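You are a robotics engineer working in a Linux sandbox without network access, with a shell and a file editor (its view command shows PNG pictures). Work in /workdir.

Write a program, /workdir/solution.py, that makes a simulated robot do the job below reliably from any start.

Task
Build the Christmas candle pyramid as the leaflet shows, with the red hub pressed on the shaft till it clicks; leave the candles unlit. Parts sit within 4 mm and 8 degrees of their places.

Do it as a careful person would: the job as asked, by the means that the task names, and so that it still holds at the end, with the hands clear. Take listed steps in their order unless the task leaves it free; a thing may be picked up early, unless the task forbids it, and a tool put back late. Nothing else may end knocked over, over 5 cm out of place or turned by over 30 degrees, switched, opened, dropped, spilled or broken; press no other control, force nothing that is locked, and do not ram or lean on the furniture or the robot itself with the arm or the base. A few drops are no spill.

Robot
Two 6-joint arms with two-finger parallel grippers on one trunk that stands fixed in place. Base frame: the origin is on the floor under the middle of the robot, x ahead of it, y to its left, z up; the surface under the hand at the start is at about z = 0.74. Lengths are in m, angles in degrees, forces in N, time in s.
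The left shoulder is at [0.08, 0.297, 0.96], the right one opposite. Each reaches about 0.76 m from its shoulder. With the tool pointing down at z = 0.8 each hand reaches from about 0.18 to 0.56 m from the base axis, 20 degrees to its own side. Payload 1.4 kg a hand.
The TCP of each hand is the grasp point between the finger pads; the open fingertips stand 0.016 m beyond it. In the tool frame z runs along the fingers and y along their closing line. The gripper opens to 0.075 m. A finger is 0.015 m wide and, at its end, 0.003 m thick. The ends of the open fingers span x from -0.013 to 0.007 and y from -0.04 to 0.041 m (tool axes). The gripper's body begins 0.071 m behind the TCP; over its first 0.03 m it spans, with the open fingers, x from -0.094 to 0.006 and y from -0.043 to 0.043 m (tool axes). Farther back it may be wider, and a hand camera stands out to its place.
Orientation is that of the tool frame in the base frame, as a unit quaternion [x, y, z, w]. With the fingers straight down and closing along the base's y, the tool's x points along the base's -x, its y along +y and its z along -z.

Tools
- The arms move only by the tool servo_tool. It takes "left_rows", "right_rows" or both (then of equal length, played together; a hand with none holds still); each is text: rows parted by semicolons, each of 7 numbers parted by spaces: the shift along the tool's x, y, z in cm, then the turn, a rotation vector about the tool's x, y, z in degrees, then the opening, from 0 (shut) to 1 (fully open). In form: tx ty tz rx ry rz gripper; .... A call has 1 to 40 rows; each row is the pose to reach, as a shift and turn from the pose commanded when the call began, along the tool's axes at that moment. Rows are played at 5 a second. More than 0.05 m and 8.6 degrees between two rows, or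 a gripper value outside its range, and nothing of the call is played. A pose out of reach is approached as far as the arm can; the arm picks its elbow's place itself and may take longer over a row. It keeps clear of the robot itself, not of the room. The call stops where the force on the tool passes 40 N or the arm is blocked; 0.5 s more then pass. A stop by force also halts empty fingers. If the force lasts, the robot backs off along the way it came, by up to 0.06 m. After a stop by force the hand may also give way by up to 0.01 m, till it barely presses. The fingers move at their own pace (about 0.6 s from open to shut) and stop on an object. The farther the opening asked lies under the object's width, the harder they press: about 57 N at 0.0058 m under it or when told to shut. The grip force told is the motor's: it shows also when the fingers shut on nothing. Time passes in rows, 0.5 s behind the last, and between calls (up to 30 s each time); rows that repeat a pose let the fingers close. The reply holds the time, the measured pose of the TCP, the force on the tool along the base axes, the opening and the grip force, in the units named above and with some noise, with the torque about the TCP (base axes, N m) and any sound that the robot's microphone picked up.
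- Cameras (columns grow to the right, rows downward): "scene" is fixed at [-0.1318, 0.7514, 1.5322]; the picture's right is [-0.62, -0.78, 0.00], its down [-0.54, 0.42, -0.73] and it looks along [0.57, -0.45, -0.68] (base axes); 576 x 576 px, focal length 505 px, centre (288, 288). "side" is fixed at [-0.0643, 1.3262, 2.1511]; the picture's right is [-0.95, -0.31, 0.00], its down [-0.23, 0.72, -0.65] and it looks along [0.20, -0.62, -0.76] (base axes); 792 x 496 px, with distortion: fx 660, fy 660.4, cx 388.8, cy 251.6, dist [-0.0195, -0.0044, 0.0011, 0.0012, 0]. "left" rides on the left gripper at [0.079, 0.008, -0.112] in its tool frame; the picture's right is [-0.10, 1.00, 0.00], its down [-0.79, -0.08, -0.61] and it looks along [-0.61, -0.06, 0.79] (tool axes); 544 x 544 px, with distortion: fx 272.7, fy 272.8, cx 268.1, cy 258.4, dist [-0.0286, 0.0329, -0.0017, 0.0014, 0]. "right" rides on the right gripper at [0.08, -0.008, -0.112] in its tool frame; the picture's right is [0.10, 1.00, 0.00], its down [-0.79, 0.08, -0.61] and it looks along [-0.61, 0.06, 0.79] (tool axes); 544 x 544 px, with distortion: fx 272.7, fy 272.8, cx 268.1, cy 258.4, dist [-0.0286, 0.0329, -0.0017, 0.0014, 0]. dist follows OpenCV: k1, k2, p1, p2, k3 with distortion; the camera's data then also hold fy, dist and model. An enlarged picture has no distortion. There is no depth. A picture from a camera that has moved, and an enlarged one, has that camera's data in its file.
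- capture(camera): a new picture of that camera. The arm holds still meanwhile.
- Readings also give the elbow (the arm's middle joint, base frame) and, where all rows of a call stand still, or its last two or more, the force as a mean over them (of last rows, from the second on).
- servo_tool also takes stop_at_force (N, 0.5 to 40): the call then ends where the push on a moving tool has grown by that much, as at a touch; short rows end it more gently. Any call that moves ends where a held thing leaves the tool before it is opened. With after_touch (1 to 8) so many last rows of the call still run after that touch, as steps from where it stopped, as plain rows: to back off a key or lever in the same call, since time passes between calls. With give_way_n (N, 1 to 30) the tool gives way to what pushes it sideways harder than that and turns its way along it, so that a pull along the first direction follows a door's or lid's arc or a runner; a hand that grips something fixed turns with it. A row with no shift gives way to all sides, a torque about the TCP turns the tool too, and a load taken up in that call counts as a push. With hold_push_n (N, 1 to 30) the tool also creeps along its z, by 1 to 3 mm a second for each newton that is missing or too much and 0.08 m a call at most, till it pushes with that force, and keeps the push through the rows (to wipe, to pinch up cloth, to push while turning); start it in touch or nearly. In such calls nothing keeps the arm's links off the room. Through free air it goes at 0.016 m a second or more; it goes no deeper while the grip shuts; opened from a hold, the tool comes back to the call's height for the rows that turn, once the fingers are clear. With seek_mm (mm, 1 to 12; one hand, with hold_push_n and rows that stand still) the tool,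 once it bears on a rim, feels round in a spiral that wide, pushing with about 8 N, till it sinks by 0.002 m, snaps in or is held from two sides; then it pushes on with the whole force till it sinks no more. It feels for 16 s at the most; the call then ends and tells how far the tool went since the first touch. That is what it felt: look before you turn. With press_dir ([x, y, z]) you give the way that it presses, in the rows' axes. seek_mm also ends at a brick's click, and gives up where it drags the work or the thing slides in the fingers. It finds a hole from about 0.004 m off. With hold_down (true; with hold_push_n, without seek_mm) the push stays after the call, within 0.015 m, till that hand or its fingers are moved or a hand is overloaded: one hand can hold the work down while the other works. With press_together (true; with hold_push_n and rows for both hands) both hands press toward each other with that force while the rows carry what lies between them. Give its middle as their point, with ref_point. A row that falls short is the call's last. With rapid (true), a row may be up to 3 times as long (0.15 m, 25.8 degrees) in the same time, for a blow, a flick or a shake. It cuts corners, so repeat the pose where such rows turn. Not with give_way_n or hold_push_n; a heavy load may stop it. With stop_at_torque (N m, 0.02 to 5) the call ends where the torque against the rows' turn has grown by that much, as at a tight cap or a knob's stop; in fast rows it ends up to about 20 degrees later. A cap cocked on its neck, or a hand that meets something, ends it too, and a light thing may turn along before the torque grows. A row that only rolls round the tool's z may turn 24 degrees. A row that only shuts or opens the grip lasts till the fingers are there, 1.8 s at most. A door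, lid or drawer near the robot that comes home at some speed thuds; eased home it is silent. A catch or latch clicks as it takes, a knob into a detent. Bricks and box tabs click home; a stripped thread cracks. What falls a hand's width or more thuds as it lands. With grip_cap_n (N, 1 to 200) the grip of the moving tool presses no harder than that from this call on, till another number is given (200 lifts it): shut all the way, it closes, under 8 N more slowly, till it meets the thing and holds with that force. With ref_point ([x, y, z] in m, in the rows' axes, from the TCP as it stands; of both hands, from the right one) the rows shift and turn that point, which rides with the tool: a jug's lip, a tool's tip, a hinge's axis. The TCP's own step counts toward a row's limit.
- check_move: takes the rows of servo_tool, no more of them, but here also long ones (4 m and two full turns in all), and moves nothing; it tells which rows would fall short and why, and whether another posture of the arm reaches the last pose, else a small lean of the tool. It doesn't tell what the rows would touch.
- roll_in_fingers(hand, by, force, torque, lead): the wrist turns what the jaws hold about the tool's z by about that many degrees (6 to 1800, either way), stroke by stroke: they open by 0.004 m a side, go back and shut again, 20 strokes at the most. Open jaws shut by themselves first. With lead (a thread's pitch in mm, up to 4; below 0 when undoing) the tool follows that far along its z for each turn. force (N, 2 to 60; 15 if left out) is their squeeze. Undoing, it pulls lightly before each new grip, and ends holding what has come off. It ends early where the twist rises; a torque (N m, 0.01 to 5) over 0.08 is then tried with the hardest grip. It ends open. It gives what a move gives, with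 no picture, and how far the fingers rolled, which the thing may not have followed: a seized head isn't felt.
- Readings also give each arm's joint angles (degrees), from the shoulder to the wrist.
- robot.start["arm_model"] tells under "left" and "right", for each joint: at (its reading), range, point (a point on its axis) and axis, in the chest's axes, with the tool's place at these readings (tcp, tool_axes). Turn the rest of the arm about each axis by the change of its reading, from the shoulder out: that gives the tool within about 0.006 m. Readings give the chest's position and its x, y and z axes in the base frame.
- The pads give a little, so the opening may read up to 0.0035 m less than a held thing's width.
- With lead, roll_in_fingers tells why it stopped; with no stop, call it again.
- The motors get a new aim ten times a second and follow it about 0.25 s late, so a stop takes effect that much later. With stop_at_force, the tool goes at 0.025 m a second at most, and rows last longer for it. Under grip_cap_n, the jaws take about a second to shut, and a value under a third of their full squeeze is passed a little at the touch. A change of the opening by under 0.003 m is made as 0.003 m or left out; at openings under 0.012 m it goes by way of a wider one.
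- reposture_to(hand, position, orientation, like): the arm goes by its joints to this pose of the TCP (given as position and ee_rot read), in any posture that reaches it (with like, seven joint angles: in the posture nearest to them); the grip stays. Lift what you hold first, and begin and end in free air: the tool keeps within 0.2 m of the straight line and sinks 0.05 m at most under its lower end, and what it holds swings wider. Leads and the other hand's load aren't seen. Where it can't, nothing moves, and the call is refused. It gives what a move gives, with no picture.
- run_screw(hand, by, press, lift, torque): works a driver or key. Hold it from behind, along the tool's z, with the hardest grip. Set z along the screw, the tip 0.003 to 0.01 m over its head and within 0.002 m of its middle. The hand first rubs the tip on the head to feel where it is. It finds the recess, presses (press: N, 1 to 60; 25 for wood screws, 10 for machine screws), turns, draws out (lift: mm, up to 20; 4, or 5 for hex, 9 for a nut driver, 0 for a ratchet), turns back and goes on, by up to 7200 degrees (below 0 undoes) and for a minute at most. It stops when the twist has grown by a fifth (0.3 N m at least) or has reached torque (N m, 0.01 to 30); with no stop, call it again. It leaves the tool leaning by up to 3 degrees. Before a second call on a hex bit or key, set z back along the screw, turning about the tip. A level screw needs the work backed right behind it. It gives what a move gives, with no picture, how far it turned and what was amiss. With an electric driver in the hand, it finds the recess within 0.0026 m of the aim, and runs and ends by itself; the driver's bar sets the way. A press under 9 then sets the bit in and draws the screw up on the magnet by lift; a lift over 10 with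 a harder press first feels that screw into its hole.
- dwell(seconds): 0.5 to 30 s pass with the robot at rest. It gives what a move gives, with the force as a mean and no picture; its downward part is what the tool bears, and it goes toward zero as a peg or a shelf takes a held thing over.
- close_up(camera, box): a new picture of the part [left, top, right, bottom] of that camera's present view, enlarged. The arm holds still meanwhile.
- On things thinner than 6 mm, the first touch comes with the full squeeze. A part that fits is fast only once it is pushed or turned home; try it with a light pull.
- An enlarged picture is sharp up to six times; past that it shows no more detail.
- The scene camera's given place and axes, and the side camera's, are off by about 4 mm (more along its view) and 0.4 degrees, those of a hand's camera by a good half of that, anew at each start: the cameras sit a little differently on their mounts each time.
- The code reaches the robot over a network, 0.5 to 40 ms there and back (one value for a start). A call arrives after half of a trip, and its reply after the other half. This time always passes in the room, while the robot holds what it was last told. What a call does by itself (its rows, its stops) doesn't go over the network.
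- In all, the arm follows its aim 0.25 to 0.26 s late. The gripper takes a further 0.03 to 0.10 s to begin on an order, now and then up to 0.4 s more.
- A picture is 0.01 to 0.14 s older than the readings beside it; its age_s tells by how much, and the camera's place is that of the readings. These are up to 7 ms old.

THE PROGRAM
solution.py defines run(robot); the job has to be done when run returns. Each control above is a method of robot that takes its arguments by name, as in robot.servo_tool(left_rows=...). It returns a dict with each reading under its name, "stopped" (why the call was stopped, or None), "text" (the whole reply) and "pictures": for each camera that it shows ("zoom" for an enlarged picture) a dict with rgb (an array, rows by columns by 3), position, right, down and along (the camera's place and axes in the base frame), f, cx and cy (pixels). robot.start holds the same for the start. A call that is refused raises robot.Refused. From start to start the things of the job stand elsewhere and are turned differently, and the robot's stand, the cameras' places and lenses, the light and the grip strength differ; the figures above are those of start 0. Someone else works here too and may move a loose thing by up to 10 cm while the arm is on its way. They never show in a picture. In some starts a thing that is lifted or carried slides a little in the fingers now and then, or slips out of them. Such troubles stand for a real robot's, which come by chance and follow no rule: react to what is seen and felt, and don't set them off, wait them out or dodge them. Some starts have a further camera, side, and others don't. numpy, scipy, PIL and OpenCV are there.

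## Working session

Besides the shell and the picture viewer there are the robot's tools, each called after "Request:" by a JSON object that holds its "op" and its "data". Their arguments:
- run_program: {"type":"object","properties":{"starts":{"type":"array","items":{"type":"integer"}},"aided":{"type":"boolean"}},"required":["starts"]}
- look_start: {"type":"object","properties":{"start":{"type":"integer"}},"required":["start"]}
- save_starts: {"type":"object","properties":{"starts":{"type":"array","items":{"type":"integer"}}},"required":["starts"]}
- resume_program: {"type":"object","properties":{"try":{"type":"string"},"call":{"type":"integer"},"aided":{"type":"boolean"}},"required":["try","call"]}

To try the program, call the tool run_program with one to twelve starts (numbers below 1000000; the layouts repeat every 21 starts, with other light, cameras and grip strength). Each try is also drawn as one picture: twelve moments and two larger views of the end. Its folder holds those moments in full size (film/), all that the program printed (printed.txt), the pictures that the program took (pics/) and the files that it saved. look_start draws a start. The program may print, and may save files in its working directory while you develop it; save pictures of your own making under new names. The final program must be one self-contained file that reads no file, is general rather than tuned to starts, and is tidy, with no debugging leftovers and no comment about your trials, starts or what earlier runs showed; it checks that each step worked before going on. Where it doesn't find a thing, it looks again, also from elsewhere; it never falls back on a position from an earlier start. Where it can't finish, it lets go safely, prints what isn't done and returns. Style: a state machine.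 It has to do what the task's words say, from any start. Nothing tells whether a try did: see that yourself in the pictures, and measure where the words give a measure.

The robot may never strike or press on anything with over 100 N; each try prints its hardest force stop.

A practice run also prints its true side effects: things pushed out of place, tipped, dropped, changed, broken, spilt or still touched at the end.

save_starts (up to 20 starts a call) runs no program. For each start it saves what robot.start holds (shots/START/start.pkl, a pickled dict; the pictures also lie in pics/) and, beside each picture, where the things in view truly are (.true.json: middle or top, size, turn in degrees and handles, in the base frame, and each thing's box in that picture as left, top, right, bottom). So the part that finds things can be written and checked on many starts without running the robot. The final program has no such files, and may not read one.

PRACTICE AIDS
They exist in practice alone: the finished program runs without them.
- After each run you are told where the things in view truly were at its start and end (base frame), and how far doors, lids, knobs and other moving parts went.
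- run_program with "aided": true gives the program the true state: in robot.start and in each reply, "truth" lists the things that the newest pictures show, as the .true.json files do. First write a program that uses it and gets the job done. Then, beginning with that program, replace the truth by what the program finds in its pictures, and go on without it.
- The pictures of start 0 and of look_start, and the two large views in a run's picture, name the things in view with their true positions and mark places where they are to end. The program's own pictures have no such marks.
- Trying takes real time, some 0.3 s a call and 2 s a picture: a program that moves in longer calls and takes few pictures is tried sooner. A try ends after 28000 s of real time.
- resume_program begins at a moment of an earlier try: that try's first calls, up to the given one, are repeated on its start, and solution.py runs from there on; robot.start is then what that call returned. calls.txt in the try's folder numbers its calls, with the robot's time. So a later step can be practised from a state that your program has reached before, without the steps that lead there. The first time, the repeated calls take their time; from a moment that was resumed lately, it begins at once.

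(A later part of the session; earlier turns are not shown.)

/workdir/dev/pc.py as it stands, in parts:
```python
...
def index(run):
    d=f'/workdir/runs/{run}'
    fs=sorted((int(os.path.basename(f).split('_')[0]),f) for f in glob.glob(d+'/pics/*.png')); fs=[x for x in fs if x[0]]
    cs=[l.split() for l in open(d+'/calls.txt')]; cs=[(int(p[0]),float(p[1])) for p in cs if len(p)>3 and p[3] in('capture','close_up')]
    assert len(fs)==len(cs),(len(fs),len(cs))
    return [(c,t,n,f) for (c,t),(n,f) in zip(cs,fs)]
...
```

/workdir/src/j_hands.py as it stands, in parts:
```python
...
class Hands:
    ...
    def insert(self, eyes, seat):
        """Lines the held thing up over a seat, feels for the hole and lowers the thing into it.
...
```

View /workdir/tmp/a.png

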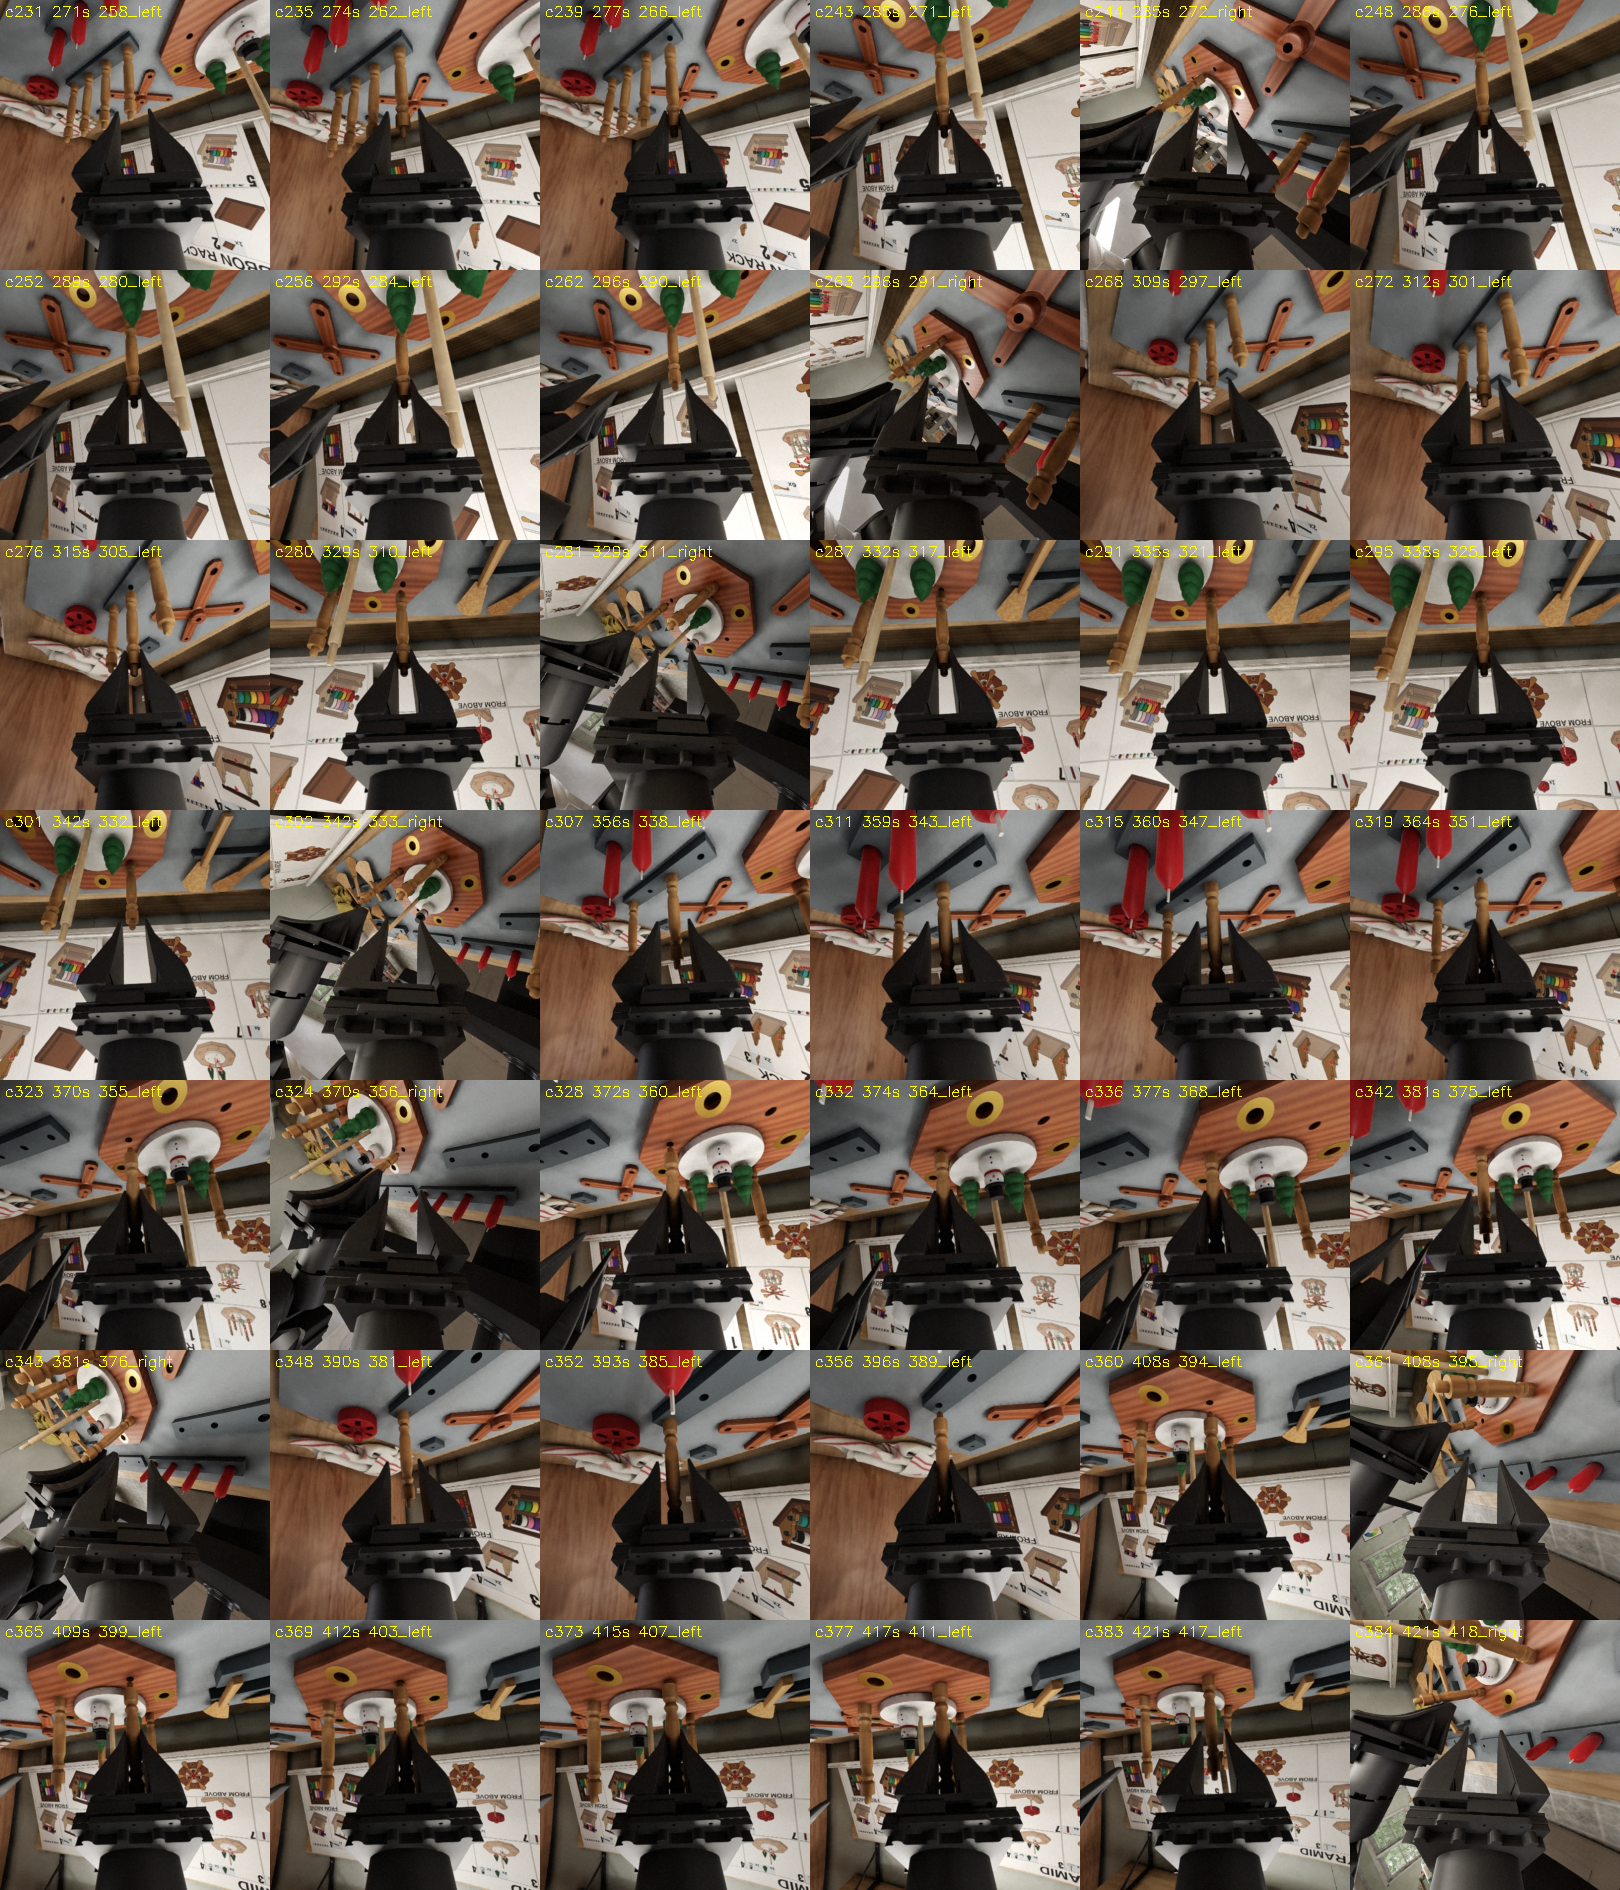

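```bash
cd /workdir; cat src/j_hands.py
```

```text
# ---------------------------------------------------------------------------------------------
# Handling: each step is aimed and checked through the hands' cameras.
# ---------------------------------------------------------------------------------------------

HOVER = 5 * MM
STUCK = 11.5


class Lost(Exception):
    """A thing is not where it was believed to be."""

    def __init__(self, thing):
        super().__init__('the %s is not where it was' % thing.kind.name)
        self.thing = thing


def resting(scale):
    """How a thing may slide and turn on what it lies on."""
    return spread(vec(1, 1, 0.2) * scale, vec(0.15, 0.15, 1) * scale)


def in_hand(thing, scale):
    """How a thing may shift and swing between the pads, in the tool's axes."""
    lever = np.eye(6)
    lever[:3, 3:] = np.cross(thing.local[:3, 3], np.eye(3))
    return lever @ spread(vec(2, 0.5, 2) * scale, vec(1.5, 4, 1.5) * scale) @ lever.T


def play(thing, scale):
    """How a thing may have moved, and each of the parts that carry it."""
    noises = {}
    for part in thing.chain():
        if isinstance(part, Thing):
            if part.parent is None:
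                noises[part] = resting(scale) if part.kind.holds else spread(vec(1, 1, 0) * scale, vec(0, 0, 0.6) * scale)
            elif isinstance(part.parent, Thing):
                noises[part] = spread(vec(0.3, 0.3, 0.15) * scale, vec(0.6, 0.6, 0 if part.fast else 4 if part.kind.round else 2) * scale)
            else:
                noises[part] = in_hand(part, scale / 2)
    return noises


def stirred(T, radius, count):
    """Poses on a level spiral out from T, and T again."""
    return [shifted(T, polar(radius * math.sqrt(k / count), k * 1.1)) for k in range(count + 1)] + [T]


class Hands:
    def __init__(self, world):
        self.world = world

    def sight(self, eyes, things, scale, reaches, spot=None, wide=2, least=0.42, content=0.62):
        """Measures things, and what carries them, in enlarged pictures of a spot from each of the eyes and whole
        ones from so many of them. Unless it is content with their support, it searches wider.
        Raises Lost for one that has less than the least. A carrier vouches for what is hidden on or behind it,
        and a round one shows its turn by what it carries."""
        spot = spot or (things[0].middle, things[0].shape.radius * 1.15 + 5 * MM)
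        views = [arm.snap() for arm in eyes[:wide]] + [arm.snap(*spot) for arm in eyes]
        loose = things + [rider for rider in self.world.things if rider.parent in things and rider.parent.kind.round]

        def support(fit, thing):
            share, count = fit.support(thing)
            if count >= 40:
                return share
            return support(fit, thing.parent) if thing.seat else share * (count >= 20) if len(things) == 1 else 1

        def attempt(scale, reaches):
            fit = self.world.match(eyes, views, {part: noise for thing in loose for part, noise in play(thing, scale).items()}, reaches)
            shares = [support(fit, thing) for thing in things]
            return min(shares), things[np.argmin(shares)], fit

        share, weakest, fit = attempt(scale, reaches)
        if share < content:
            wider = attempt(7, (20, 12, 6, *reaches[-2:]))
            if wider[0] > max(share + 0.12, 0.55):
                share, weakest, fit = wider
        if share < least:
            raise Lost(weakest)
        self.world.accept(fit)
        return views

    def face(self, thing, views):
        """Finds out which way the snowman faces, or which side of a paddle is up."""
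        solids = [solid for solid in self.world.solids() if solid is not thing]
        if thing.kind.name == 'snowman':
            thing.facing = respin(thing, thing.facing + spin_scores(thing.T, thing.shape.spots, views, solids + [thing]))
            log('   facing', '%.1f' % thing.facing.max(), '%.1f' % thing.facing[12:-12].max(), 'yaw %.0f' % (yaw_of(thing.T) / DEG))
        elif thing.shape.flat:
            own, twin = twins(Frame(thing.T, None, thing.shape))
            merits = [refine(frame, views, solids, 1, (4, 2, 1.2))[1] for frame in (own, twin)]
            log('   twin', np.array(merits))
            if merits[1] > merits[0] + 1:
                thing.local = thing.local @ inv(thing.T) @ twin.T

    def try_swings(self, thing, views):
        """A stepped outline nearly fits at a wrong swing between the pads, too. Takes another that fits clearly better."""
        start, covariance, results = thing.local, thing.covariance, []
        for swing in (0, -12, 12):
            thing.local = turned(start, ry(swing * DEG), PADS)
            fit = Fit(views, [thing], self.world.solids(), {thing: in_hand(thing, 1)}, (4, 2, 1.2))
            share = fit.support(thing)[0]
            results.append((share, thing.local, fit.spread(thing)) if swing else (max(share + 0.07, 0.6), start, covariance))
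        _, thing.local, thing.covariance = max(results, key=operator.itemgetter(0))
        if thing.local is not start: log('   swung', [round(r[0], 2) for r in results], gap(start, thing.local) / vec(MM, MM, MM, DEG, DEG, DEG))  # dev

    def study(self, thing):
        """Looks at the snowman from one side after another till it is clear which way it faces."""
        for k in range(4):
            if thing.facing[0] - max(thing.facing[12:-12].max(), 0) > 4:
                break
            toward = -thing.T[:3, 0] - 0.5 * EZ + self.world.rng.normal(0, 0.2 * k, 3)
            with contextlib.suppress(NoWay):
                self.face(thing, self.sight([self.world.go_to_see(thing, toward)], [thing], 1, (8, 4, 2, 1.2)))

    def examine(self, thing):
        """Whether a close look, from one side or another, shows a thing about where it is believed to be."""
        inward = unit(thing.chain()[-1].middle - thing.middle + 5 * MM * EX) * (1, 1, 0)
        for k in range(4):
            with contextlib.suppress(Lost, NoWay):
                arm = self.world.go_to_see(thing, inward + vec(0.5, 0, -0.8) + self.world.rng.normal(0, 0.3 * k, 3))
                self.face(thing, self.sight([arm], [thing], 2, (7, 4, 2, 1.2), least=0.5))
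                if thing.kind.name == 'snowman':
                    self.study(thing)
                return True
        return False

    def close_on(self, thing, grip):
        """Goes to just behind the grip's pose, aims, goes in and shuts the fingers.
        Where there is little room, or a finger lands on something, it aims again from close by."""
        arm, near = grip.arm, 12 * MM
        self.world.travel(arm, arm.angles(thing.T @ grip.G @ pose((0, 0, -BACK_OFF)))[0], grip.opening)
        self.sight([arm], [thing], 2, (9, 5, 2.5, 1.2), least=0.35 if self.world.holder(thing) else 0.42)
        arm.glide(thing.T @ grip.G @ pose((0, 0, -near)), 10 * MM)
        back, landings = near * (not thing.kind.holds or grip.opening < grip.width + TAKE_GAP - MM), 0
        for patience in itertools.count():
            if patience > 10 or landings > 2 or patience and arm.force @ arm.hand.T[:3, 2] < -22:
                raise Blocked('the fingers do not get round the %s' % thing.kind.name)
            goal = grip.G @ pose((0, 0, -back))
            arm.hover(thing.T @ goal)
            self.sight([arm], [thing], 0.5, (4, 2, 1.2), least=0.12)
            miss = gap(arm.hand.T, thing.T @ goal)[:3] @ arm.hand.T[:3, :3]
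            log('   grasp', 'near' if back else 'miss', miss * 1000, arm.force)
            aimed = (np.abs(miss) < (vec(2.2, 1.5, 2.2) + vec(0.37, 0.45, 0.37) * patience) * MM).all()
            landed = miss[2] > 4 * MM and not back
            if aimed and not back:
                break
            if aimed or landed:
                back, arm.droop, landings = near - back, arm.droop * aimed, landings + landed
        arm.set_grip(0)
        log('   width', arm.width * 1000, grip.width * 1000)
        if not max(grip.width - 5 * MM, EMPTY) < arm.width < grip.width + 6 * MM:
            arm.set_grip(grip.opening)
            raise Lost(thing)

    def hold(self, arm, thing):
        thing.attach(arm.hand, spread(0.5, 0.5))
        thing.local = inv(thing.kind.squared(inv(thing.local), arm.width))
        arm.held, thing.seat, thing.facing = thing, None, thing.facing * 0.6

    def open(self, arm):
        arm.held = None
        arm.set_grip(arm.width + LEAVE_GAP + 2 * MM)

    def ways_out(self, arm):
        """Poses a little way off, the freest first."""
        T = arm.hand.T
        ways = unit(vec(*filter(any, itertools.product((-1, 0, 1), repeat=3)))) @ T[:3, :3].T
        poses = shifted(T, ways * np.linspace(0.25, 1, 4)[:, None, None] * BACK_OFF)
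        q, room = arm.angles(poses)
        clear = self.world.space(arm).clearance(q, arm.width, arm.load()).reshape(room.shape)
        merit = 2 * clear.min(0) + clear[-1] + 10 * MM * ways @ (EZ if arm.held else -T[:3, 2]) + np.minimum(room[-1], 0)
        return poses[-1, np.argsort(-merit)[:5]]

    def withdraw(self, arm, T, speed):
        """Goes to a pose or, if that is out of reach, some other way into the open."""
        try:
            arm.glide(T, speed)
        except (NoWay, Short) as trouble:
            log('   withdraw', repr(trouble))
            for T in self.ways_out(arm):
                with contextlib.suppress(NoWay, Short):
                    arm.glide(T, speed)
                    return arm.settle()
            raise

    def back_off(self, arm):
        self.withdraw(arm, arm.hand.T @ pose((0, 0, -BACK_OFF)), 8 * MM)

    def lift(self, arm):
        """Raises the hand till what it holds is clear of all else."""
        T = shifted(arm.hand.T, np.outer((25, 35, 45, 55, 65), EZ) * MM)
        q, room = arm.angles(T)
        clear = self.world.space(arm).clearance(q, arm.width, arm.load())
        self.withdraw(arm, T[np.argmax((room > 0) & (clear > 2 * MM))], 6 * MM)

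    def glance(self, arm):
        """Measures the held thing with the hand's own camera. The fingers may hide too much of it,
        unless it is a paddle that isn't seen edge-on."""
        if arm.width < EMPTY:
            raise Lost(arm.held)
        try:
            self.face(arm.held, self.sight([arm], [arm.held], 2, (7, 4, 2, 1.2), least=0.6))
        except Lost:
            arm.held.covariance = arm.held.covariance + in_hand(arm.held, 1)
            if arm.held.shape.flat and arm.width > THIN:
                raise

    def take(self, thing, grip):
        arm = grip.arm
        self.world.park(self.world.other(arm))
        self.close_on(thing, grip)
        T = arm.hand.T
        self.hold(arm, thing)
        self.lift(arm)
        log('   lifted', arm.force)
        if arm.force[2] < -STUCK:
            arm.glide(T, 4 * MM)
            thing.unseat()
            self.open(arm)
            raise Blocked('the %s is stuck' % thing.kind.name)
        self.glance(arm)

    def hand_over(self, thing, grip, posture):
        """Is left undone if the thing turns out to be held otherwise than the grip was chosen for."""
        world, taker, planned = self.world, grip.arm, thing.local @ grip.G
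        giver = world.other(taker)
        world.park(taker)
        world.travel(giver, posture)
        self.glance(giver)
        change = gap(planned, thing.local @ grip.G)
        log('   held change', change / vec(MM, MM, MM, DEG, DEG, DEG))
        if norm(change[:3]) > 5 * MM or norm(change[3:]) > 8 * DEG:
            return
        self.close_on(thing, grip)
        self.hold(taker, thing)
        self.open(giver)
        self.back_off(giver)
        self.glance(taker)
        world.park(giver)

    def measure(self, eyes, seat, scale, reaches, strain=0.0, wide=1):
        """How far the held thing is off a seat's axis and above its floor."""
        arm, thing = eyes[0], eyes[0].held
        spot = (seat.T[:3, 3] + EZ * seat.depth + thing.middle) / 2, max(50 * MM, 0.85 * thing.shape.radius)
        arm.strain, sunk = strain, -seat.miss(thing)[2] < seat.depth - 5 * MM
        try:
            views = self.sight(eyes, [thing, seat.carrier], scale, reaches, spot, wide, 0.3, 0.42 if sunk else 0.62)
        finally:
            arm.strain = 0.0
        if wide > 1:
            self.face(thing, views)
        if len(eyes) > 1 and not strain and thing.kind.name in ('tree', 'snowman'):
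            self.try_swings(thing, views)
        miss = seat.miss(thing)
        log('   at', (miss[:3] + EZ * seat.depth) * 1000, miss[3:] / DEG, 'short', arm.shortfall() * 1000, arm.force)
        return norm(miss[:2]), -miss[2]

    def oversee(self, arm, seat, afresh=False):
        """Brings the other hand's camera to see the held thing over a seat, and measures. Returns the arms that see."""
        mouth = seat.T[:3, 3] + EZ * seat.depth
        eyes = self.world.watch(arm, mouth + np.vstack([with_z(ring(12 * MM, 4), z * MM) for z in (2, 20)]), [arm.held], afresh)
        log('   eyes', len(eyes), [unit(mouth - eye.camera.T[:3, 3]) for eye in eyes], norm(mouth - eyes[-1].camera.T[:3, 3]))
        self.measure(eyes, seat, 2, (8, 4, 2, 1.2), wide=2)
        return eyes

    def insert(self, eyes, seat):
        """Lines the held thing up over a seat, feels for the hole and lowers the thing into it.
        After some misses it looks from another side. Returns the arms that see."""
        arm, thing = eyes[0], eyes[0].held

        def over(height):
            return shifted(seat.goal(thing), EZ * height) @ inv(thing.local)

        for attempt in range(8):
            if attempt in (3, 6):
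                eyes = self.oversee(arm, seat, afresh=True)
            for _ in range(3):
                arm.hover(over(seat.depth + HOVER))
                if self.measure(eyes, seat, 0.5, (4, 2, 1))[0] < 2.2 * MM:
                    break
            arm.creep([over(seat.depth + MM)] + stirred(over(seat.depth - 3.5 * MM), min(1.5 + attempt / 2, 3) * MM, 6 + 2 * attempt))
            aside, height = self.measure(eyes, seat, 0.6, (4, 2, 1), 0.3)
            stalls = 0
            while height > seat.slack and stalls < 3:
                if height > seat.depth - 1.5 * MM and (aside > 1.1 * MM or stalls):
                    break
                before, push = height, 2 * stalls + 1.5 * (seat.slack < 2 * MM)
                arm.creep(stirred(over(max(height - (4 if stalls else 9) * MM, 0)), MM, 5), push)
                aside, height = self.measure(eyes, seat, 0.7, (5, 2.5, 1.2), push / 6)
                stalls += height > before - 1.5 * MM
            if height <= seat.slack + 1.2 * MM * (stalls > 2):
                return eyes
            arm.creep([shifted(arm.hand.T, EZ * (seat.depth + 2 * HOVER - height))])
        raise Blocked('it does not go in')

    def put(self, arm, seats, T):
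        """Brings the held thing through some guides into the last of the seats, where the hand's pose will be T."""
        world, thing, seat = self.world, arm.held, seats[-1]
        world.park(world.other(arm))
        world.travel(arm, arm.angles(shifted(T, (seats[0].T - seat.T)[:3, 3] + EZ * (seats[0].depth + 15 * MM)))[0])
        eyes = self.oversee(arm, seats[0])
        if norm(seats[0].miss(thing)[3:]) > 20 * DEG:
            return
        for stage in seats:
            eyes = self.insert(eyes, stage)
        arm.creep([arm.hand.T])
        thing.attach(seat.carrier, spread(0.8, 1.5))
        thing.seat, thing.facing = seat, thing.facing * 0.3
        self.open(arm)
        self.back_off(arm)
        self.face(thing, self.sight(eyes, [thing, seat.carrier], 1.5, (5, 2.5, 1.2), content=0.42))
        log('   final', seat.miss(thing) / vec(MM, MM, MM, DEG, DEG, DEG), 'at', thing.local[:3, 3] * 1000)

    def press(self, thing, grip):
        """Presses a thing straight down, harder and harder, till it clicks."""
        arm = grip.arm
        self.world.park(self.world.other(arm))
        self.close_on(thing, grip)
        T, clicks = arm.hand.T, arm.clicks
        T = shifted(T, EZ * min(thing.seat.miss(thing)[2], 0))
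        log('   press', arm.side, 'lead', arm.lead(arm.q, -EZ * 25) / DEG, 'miss', thing.seat.miss(thing)[:3] * 1000)
        for push in np.linspace(0, MOST_PUSH, 11)[1:]:
            clicked = arm.clicks > clicks
            arm.creep([T, T], push)
            log('   push', push, 'defl', (arm.aim() - arm.reading) / DEG, 'force', arm.force, 'short', arm.shortfall() * 1000)
            if clicked or arm.clicks > clicks and arm.force[2] > 28:
                break
        arm.creep([T])
        self.open(arm)
        self.back_off(arm)
        self.sight([arm], [thing], 2, (7, 4, 2, 1.2))
        log('   pressed', thing.seat.miss(thing) / vec(MM, MM, MM, DEG, DEG, DEG), 'at', thing.local[:3, 3] * 1000, 'base', thing.chain()[-1].T[:3, 3] * 1000)

    def steer(self, handle, carrier, grip, turn, shift):
        """Turns and shifts a carrier by a handle: itself or a part that sits on it."""
        arm = grip.arm
        self.world.park(self.world.other(arm))
        self.close_on(handle, grip)
        start, parent = arm.hand.T, carrier.parent
        shares = np.linspace(0, 1, 2 + int(max(abs(turn) / (5 * DEG), norm(shift) / (5 * MM))))[1:]
        goals, lead = np.array([steering(carrier, turn * share, shift * share) @ start for share in shares]), np.zeros(3)
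        try:
            arm.follow(arm.angles(goals)[0], 8 * MM)
            for _ in range(3):
                lag = (goals[-1] - arm.hand.T)[:3, 3] * (1, 1, 0)
                log('   lag', lag * 1000, arm.force)
                if norm(lag) > 5 * MM and norm(lead + lag) < 40 * MM and arm.angles(shifted(goals[-1], lead + lag))[1] > 0:
                    lead = lead + lag
                    arm.glide(shifted(goals[-1], lead), 6 * MM)
            if lead.any():
                arm.creep([arm.hand.T])
        finally:
            motion = arm.hand.T @ inv(start)
            drift = (apply(motion, carrier.T[:3, 3]) - carrier.T[:3, 3]) * (1, 1, 0)
            T = steering(carrier, yaw_of(motion), drift * (parent is None)) @ carrier.T
            carrier.local = T if parent is None else inv(parent.T) @ T
        log('   steered', yaw_of(motion) / DEG, drift * 1000, arm.force)
        self.open(arm)
        self.back_off(arm)
        self.sight([arm], [handle], 3, (12, 7, 3.5, 1.5))

    # ----- after a trouble

    def get_free(self, trouble=None):
        """Finds out what the hands still hold. An empty one opens and backs off; then a full one rises."""
        world, stopped = self.world, isinstance(trouble, Stopped)
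        reply = world.arms[0].robot.dwell(seconds=1)
        for arm in world.arms:
            arm.take_in(reply)
            arm.droop, arm.command = np.zeros(3), arm.read_pose(reply) if stopped else arm.command
            if arm.held and (arm.width < EMPTY or '(%s hand): the held thing left' % arm.side in str(trouble)):
                arm.held.lose()
                arm.held = None
        for arm in sorted(world.arms, key=lambda arm: bool(arm.held)):
            if not arm.held and not arm.grip:
                self.open(arm)
            with contextlib.suppress(NoWay, Short):
                if world.space(arm).clearance(arm.q, arm.width, arm.load()) < 6 * MM:
                    self.lift(arm) if arm.held else self.back_off(arm)
            if stopped:
                arm.settle()

    def regain(self, arm):
        """Finds the held thing, however it has slid between the pads. Returns whether it did."""
        world, thing, pads = self.world, arm.held, arm.hand.T[:3, 3]
        eyes = world.watch(arm, pads + with_z(ring(25 * MM, 4), -20 * MM), [thing])
        views = world.look(eyes, pads - EZ * 0.4 * thing.shape.radius, 1.6 * thing.shape.radius, (9, 5, 2.5))[0]
        solids, believed = [solid for solid in world.solids() if solid is not thing], thing.local
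        for _ in range(4):
            frames = [Frame(T, None, thing.shape) for T in slid_poses(thing, views, world.rng)]
            frame, share = best_fit(frames, views, solids, 3, (9, 5, 2.5), False)
            thing.local = inv(arm.hand.T) @ frame.T
            if share > 0.7:
                break
        log('   regain', '%.2f' % share, gap(believed, thing.local) / vec(MM, MM, MM, DEG, DEG, DEG))
        if share < 0.5:
            thing.local = believed
            return False
        thing.covariance, thing.facing = spread(1.5, 2), thing.facing * 0.6
        return True

    def lay_down(self, arm):
        world, thing = self.world, arm.held
        world.park(world.other(arm))
        T = resting_pose(world, arm)
        world.travel(arm, arm.angles(shifted(T, EZ * 20 * MM))[0])
        arm.glide(T, 4 * MM)
        thing.unseat()
        self.open(arm)
        self.back_off(arm)
```

```bash
cd /workdir; export OMP_NUM_THREADS=1 OPENBLAS_NUM_THREADS=1; cat > /tmp/m.py <<'E'
import sys,cv2,numpy as np,os
sys.path.insert(0,'/workdir/dev')
from pc import index
run,size,cols=sys.argv[1],int(sys.argv[2]),int(sys.argv[3]); want=list(map(int,sys.argv[4:]))
ims=[]
for c,t,n,f in index(run):
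    if c in want:
        im=cv2.resize(cv2.imread(f),(size,size),interpolation=cv2.INTER_AREA); cv2.putText(im,f'c{c} {t:.0f}s '+os.path.basename(f)[:-4],(4,16),0,.5,(0,255,255),1); ims.append(im)
ims+=[ims[0]*0]*(-len(ims)%cols)
cv2.imwrite('/workdir/tmp/a.png',np.vstack([np.hstack(ims[k:k+cols]) for k in range(0,len(ims),cols)]))
E
cp /tmp/m.py dev/pl.py; python3 dev/pl.py 047_start242 544 3 301 302 307 319 323 324 342 343 360
```

```text
(no output)
```

View /workdir/tmp/a.png

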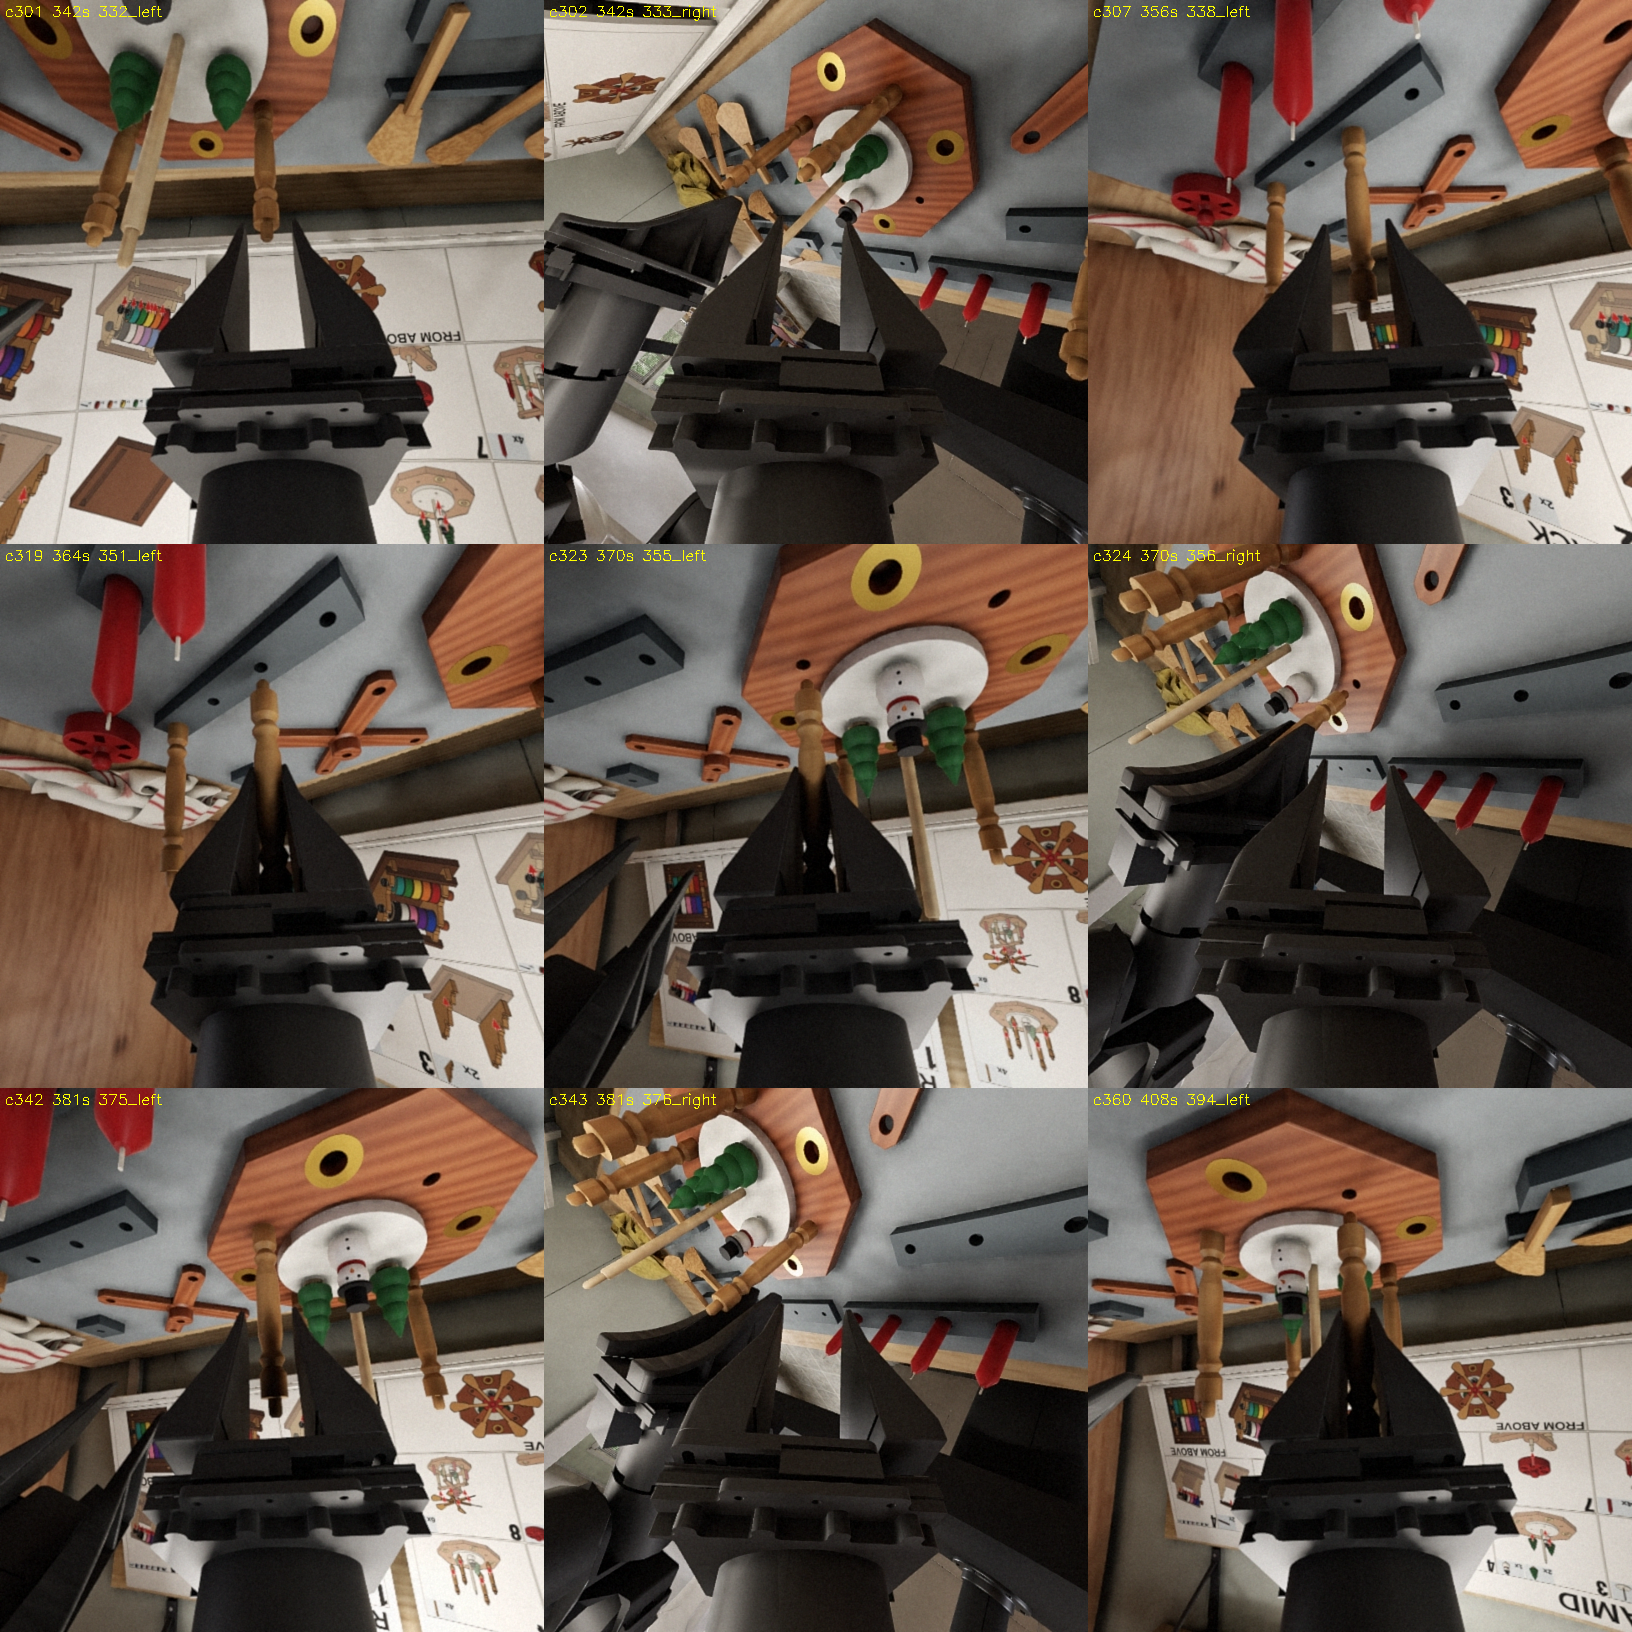

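```bash
cd /workdir; export OMP_NUM_THREADS=1 OPENBLAS_NUM_THREADS=1; sed -n 356,384p runs/047_start242/calls.txt; python3 dev/pc.py 047_start242 408 4 360 382 1 ''
```

```text
356 396.0 s capture
357 396.0 s close_up
358 402.8 s servo_tool
359 408.0 s servo_tool
360 408.0 s capture
361 408.0 s capture
362 408.1 s close_up
363 408.1 s close_up
364 409.4 s servo_tool
365 409.4 s capture
366 409.4 s close_up
367 409.5 s close_up
368 412.3 s servo_tool
369 412.3 s capture
370 412.3 s close_up
371 412.4 s close_up
372 415.0 s servo_tool
373 415.0 s capture
374 415.0 s close_up
375 415.0 s close_up
376 417.1 s servo_tool
377 417.1 s capture
378 417.1 s close_up
379 417.1 s close_up
380 418.6 s servo_tool
381 419.7 s servo_tool
382 421.4 s servo_tool
383 421.4 s capture
384 421.4 s capture
16
```

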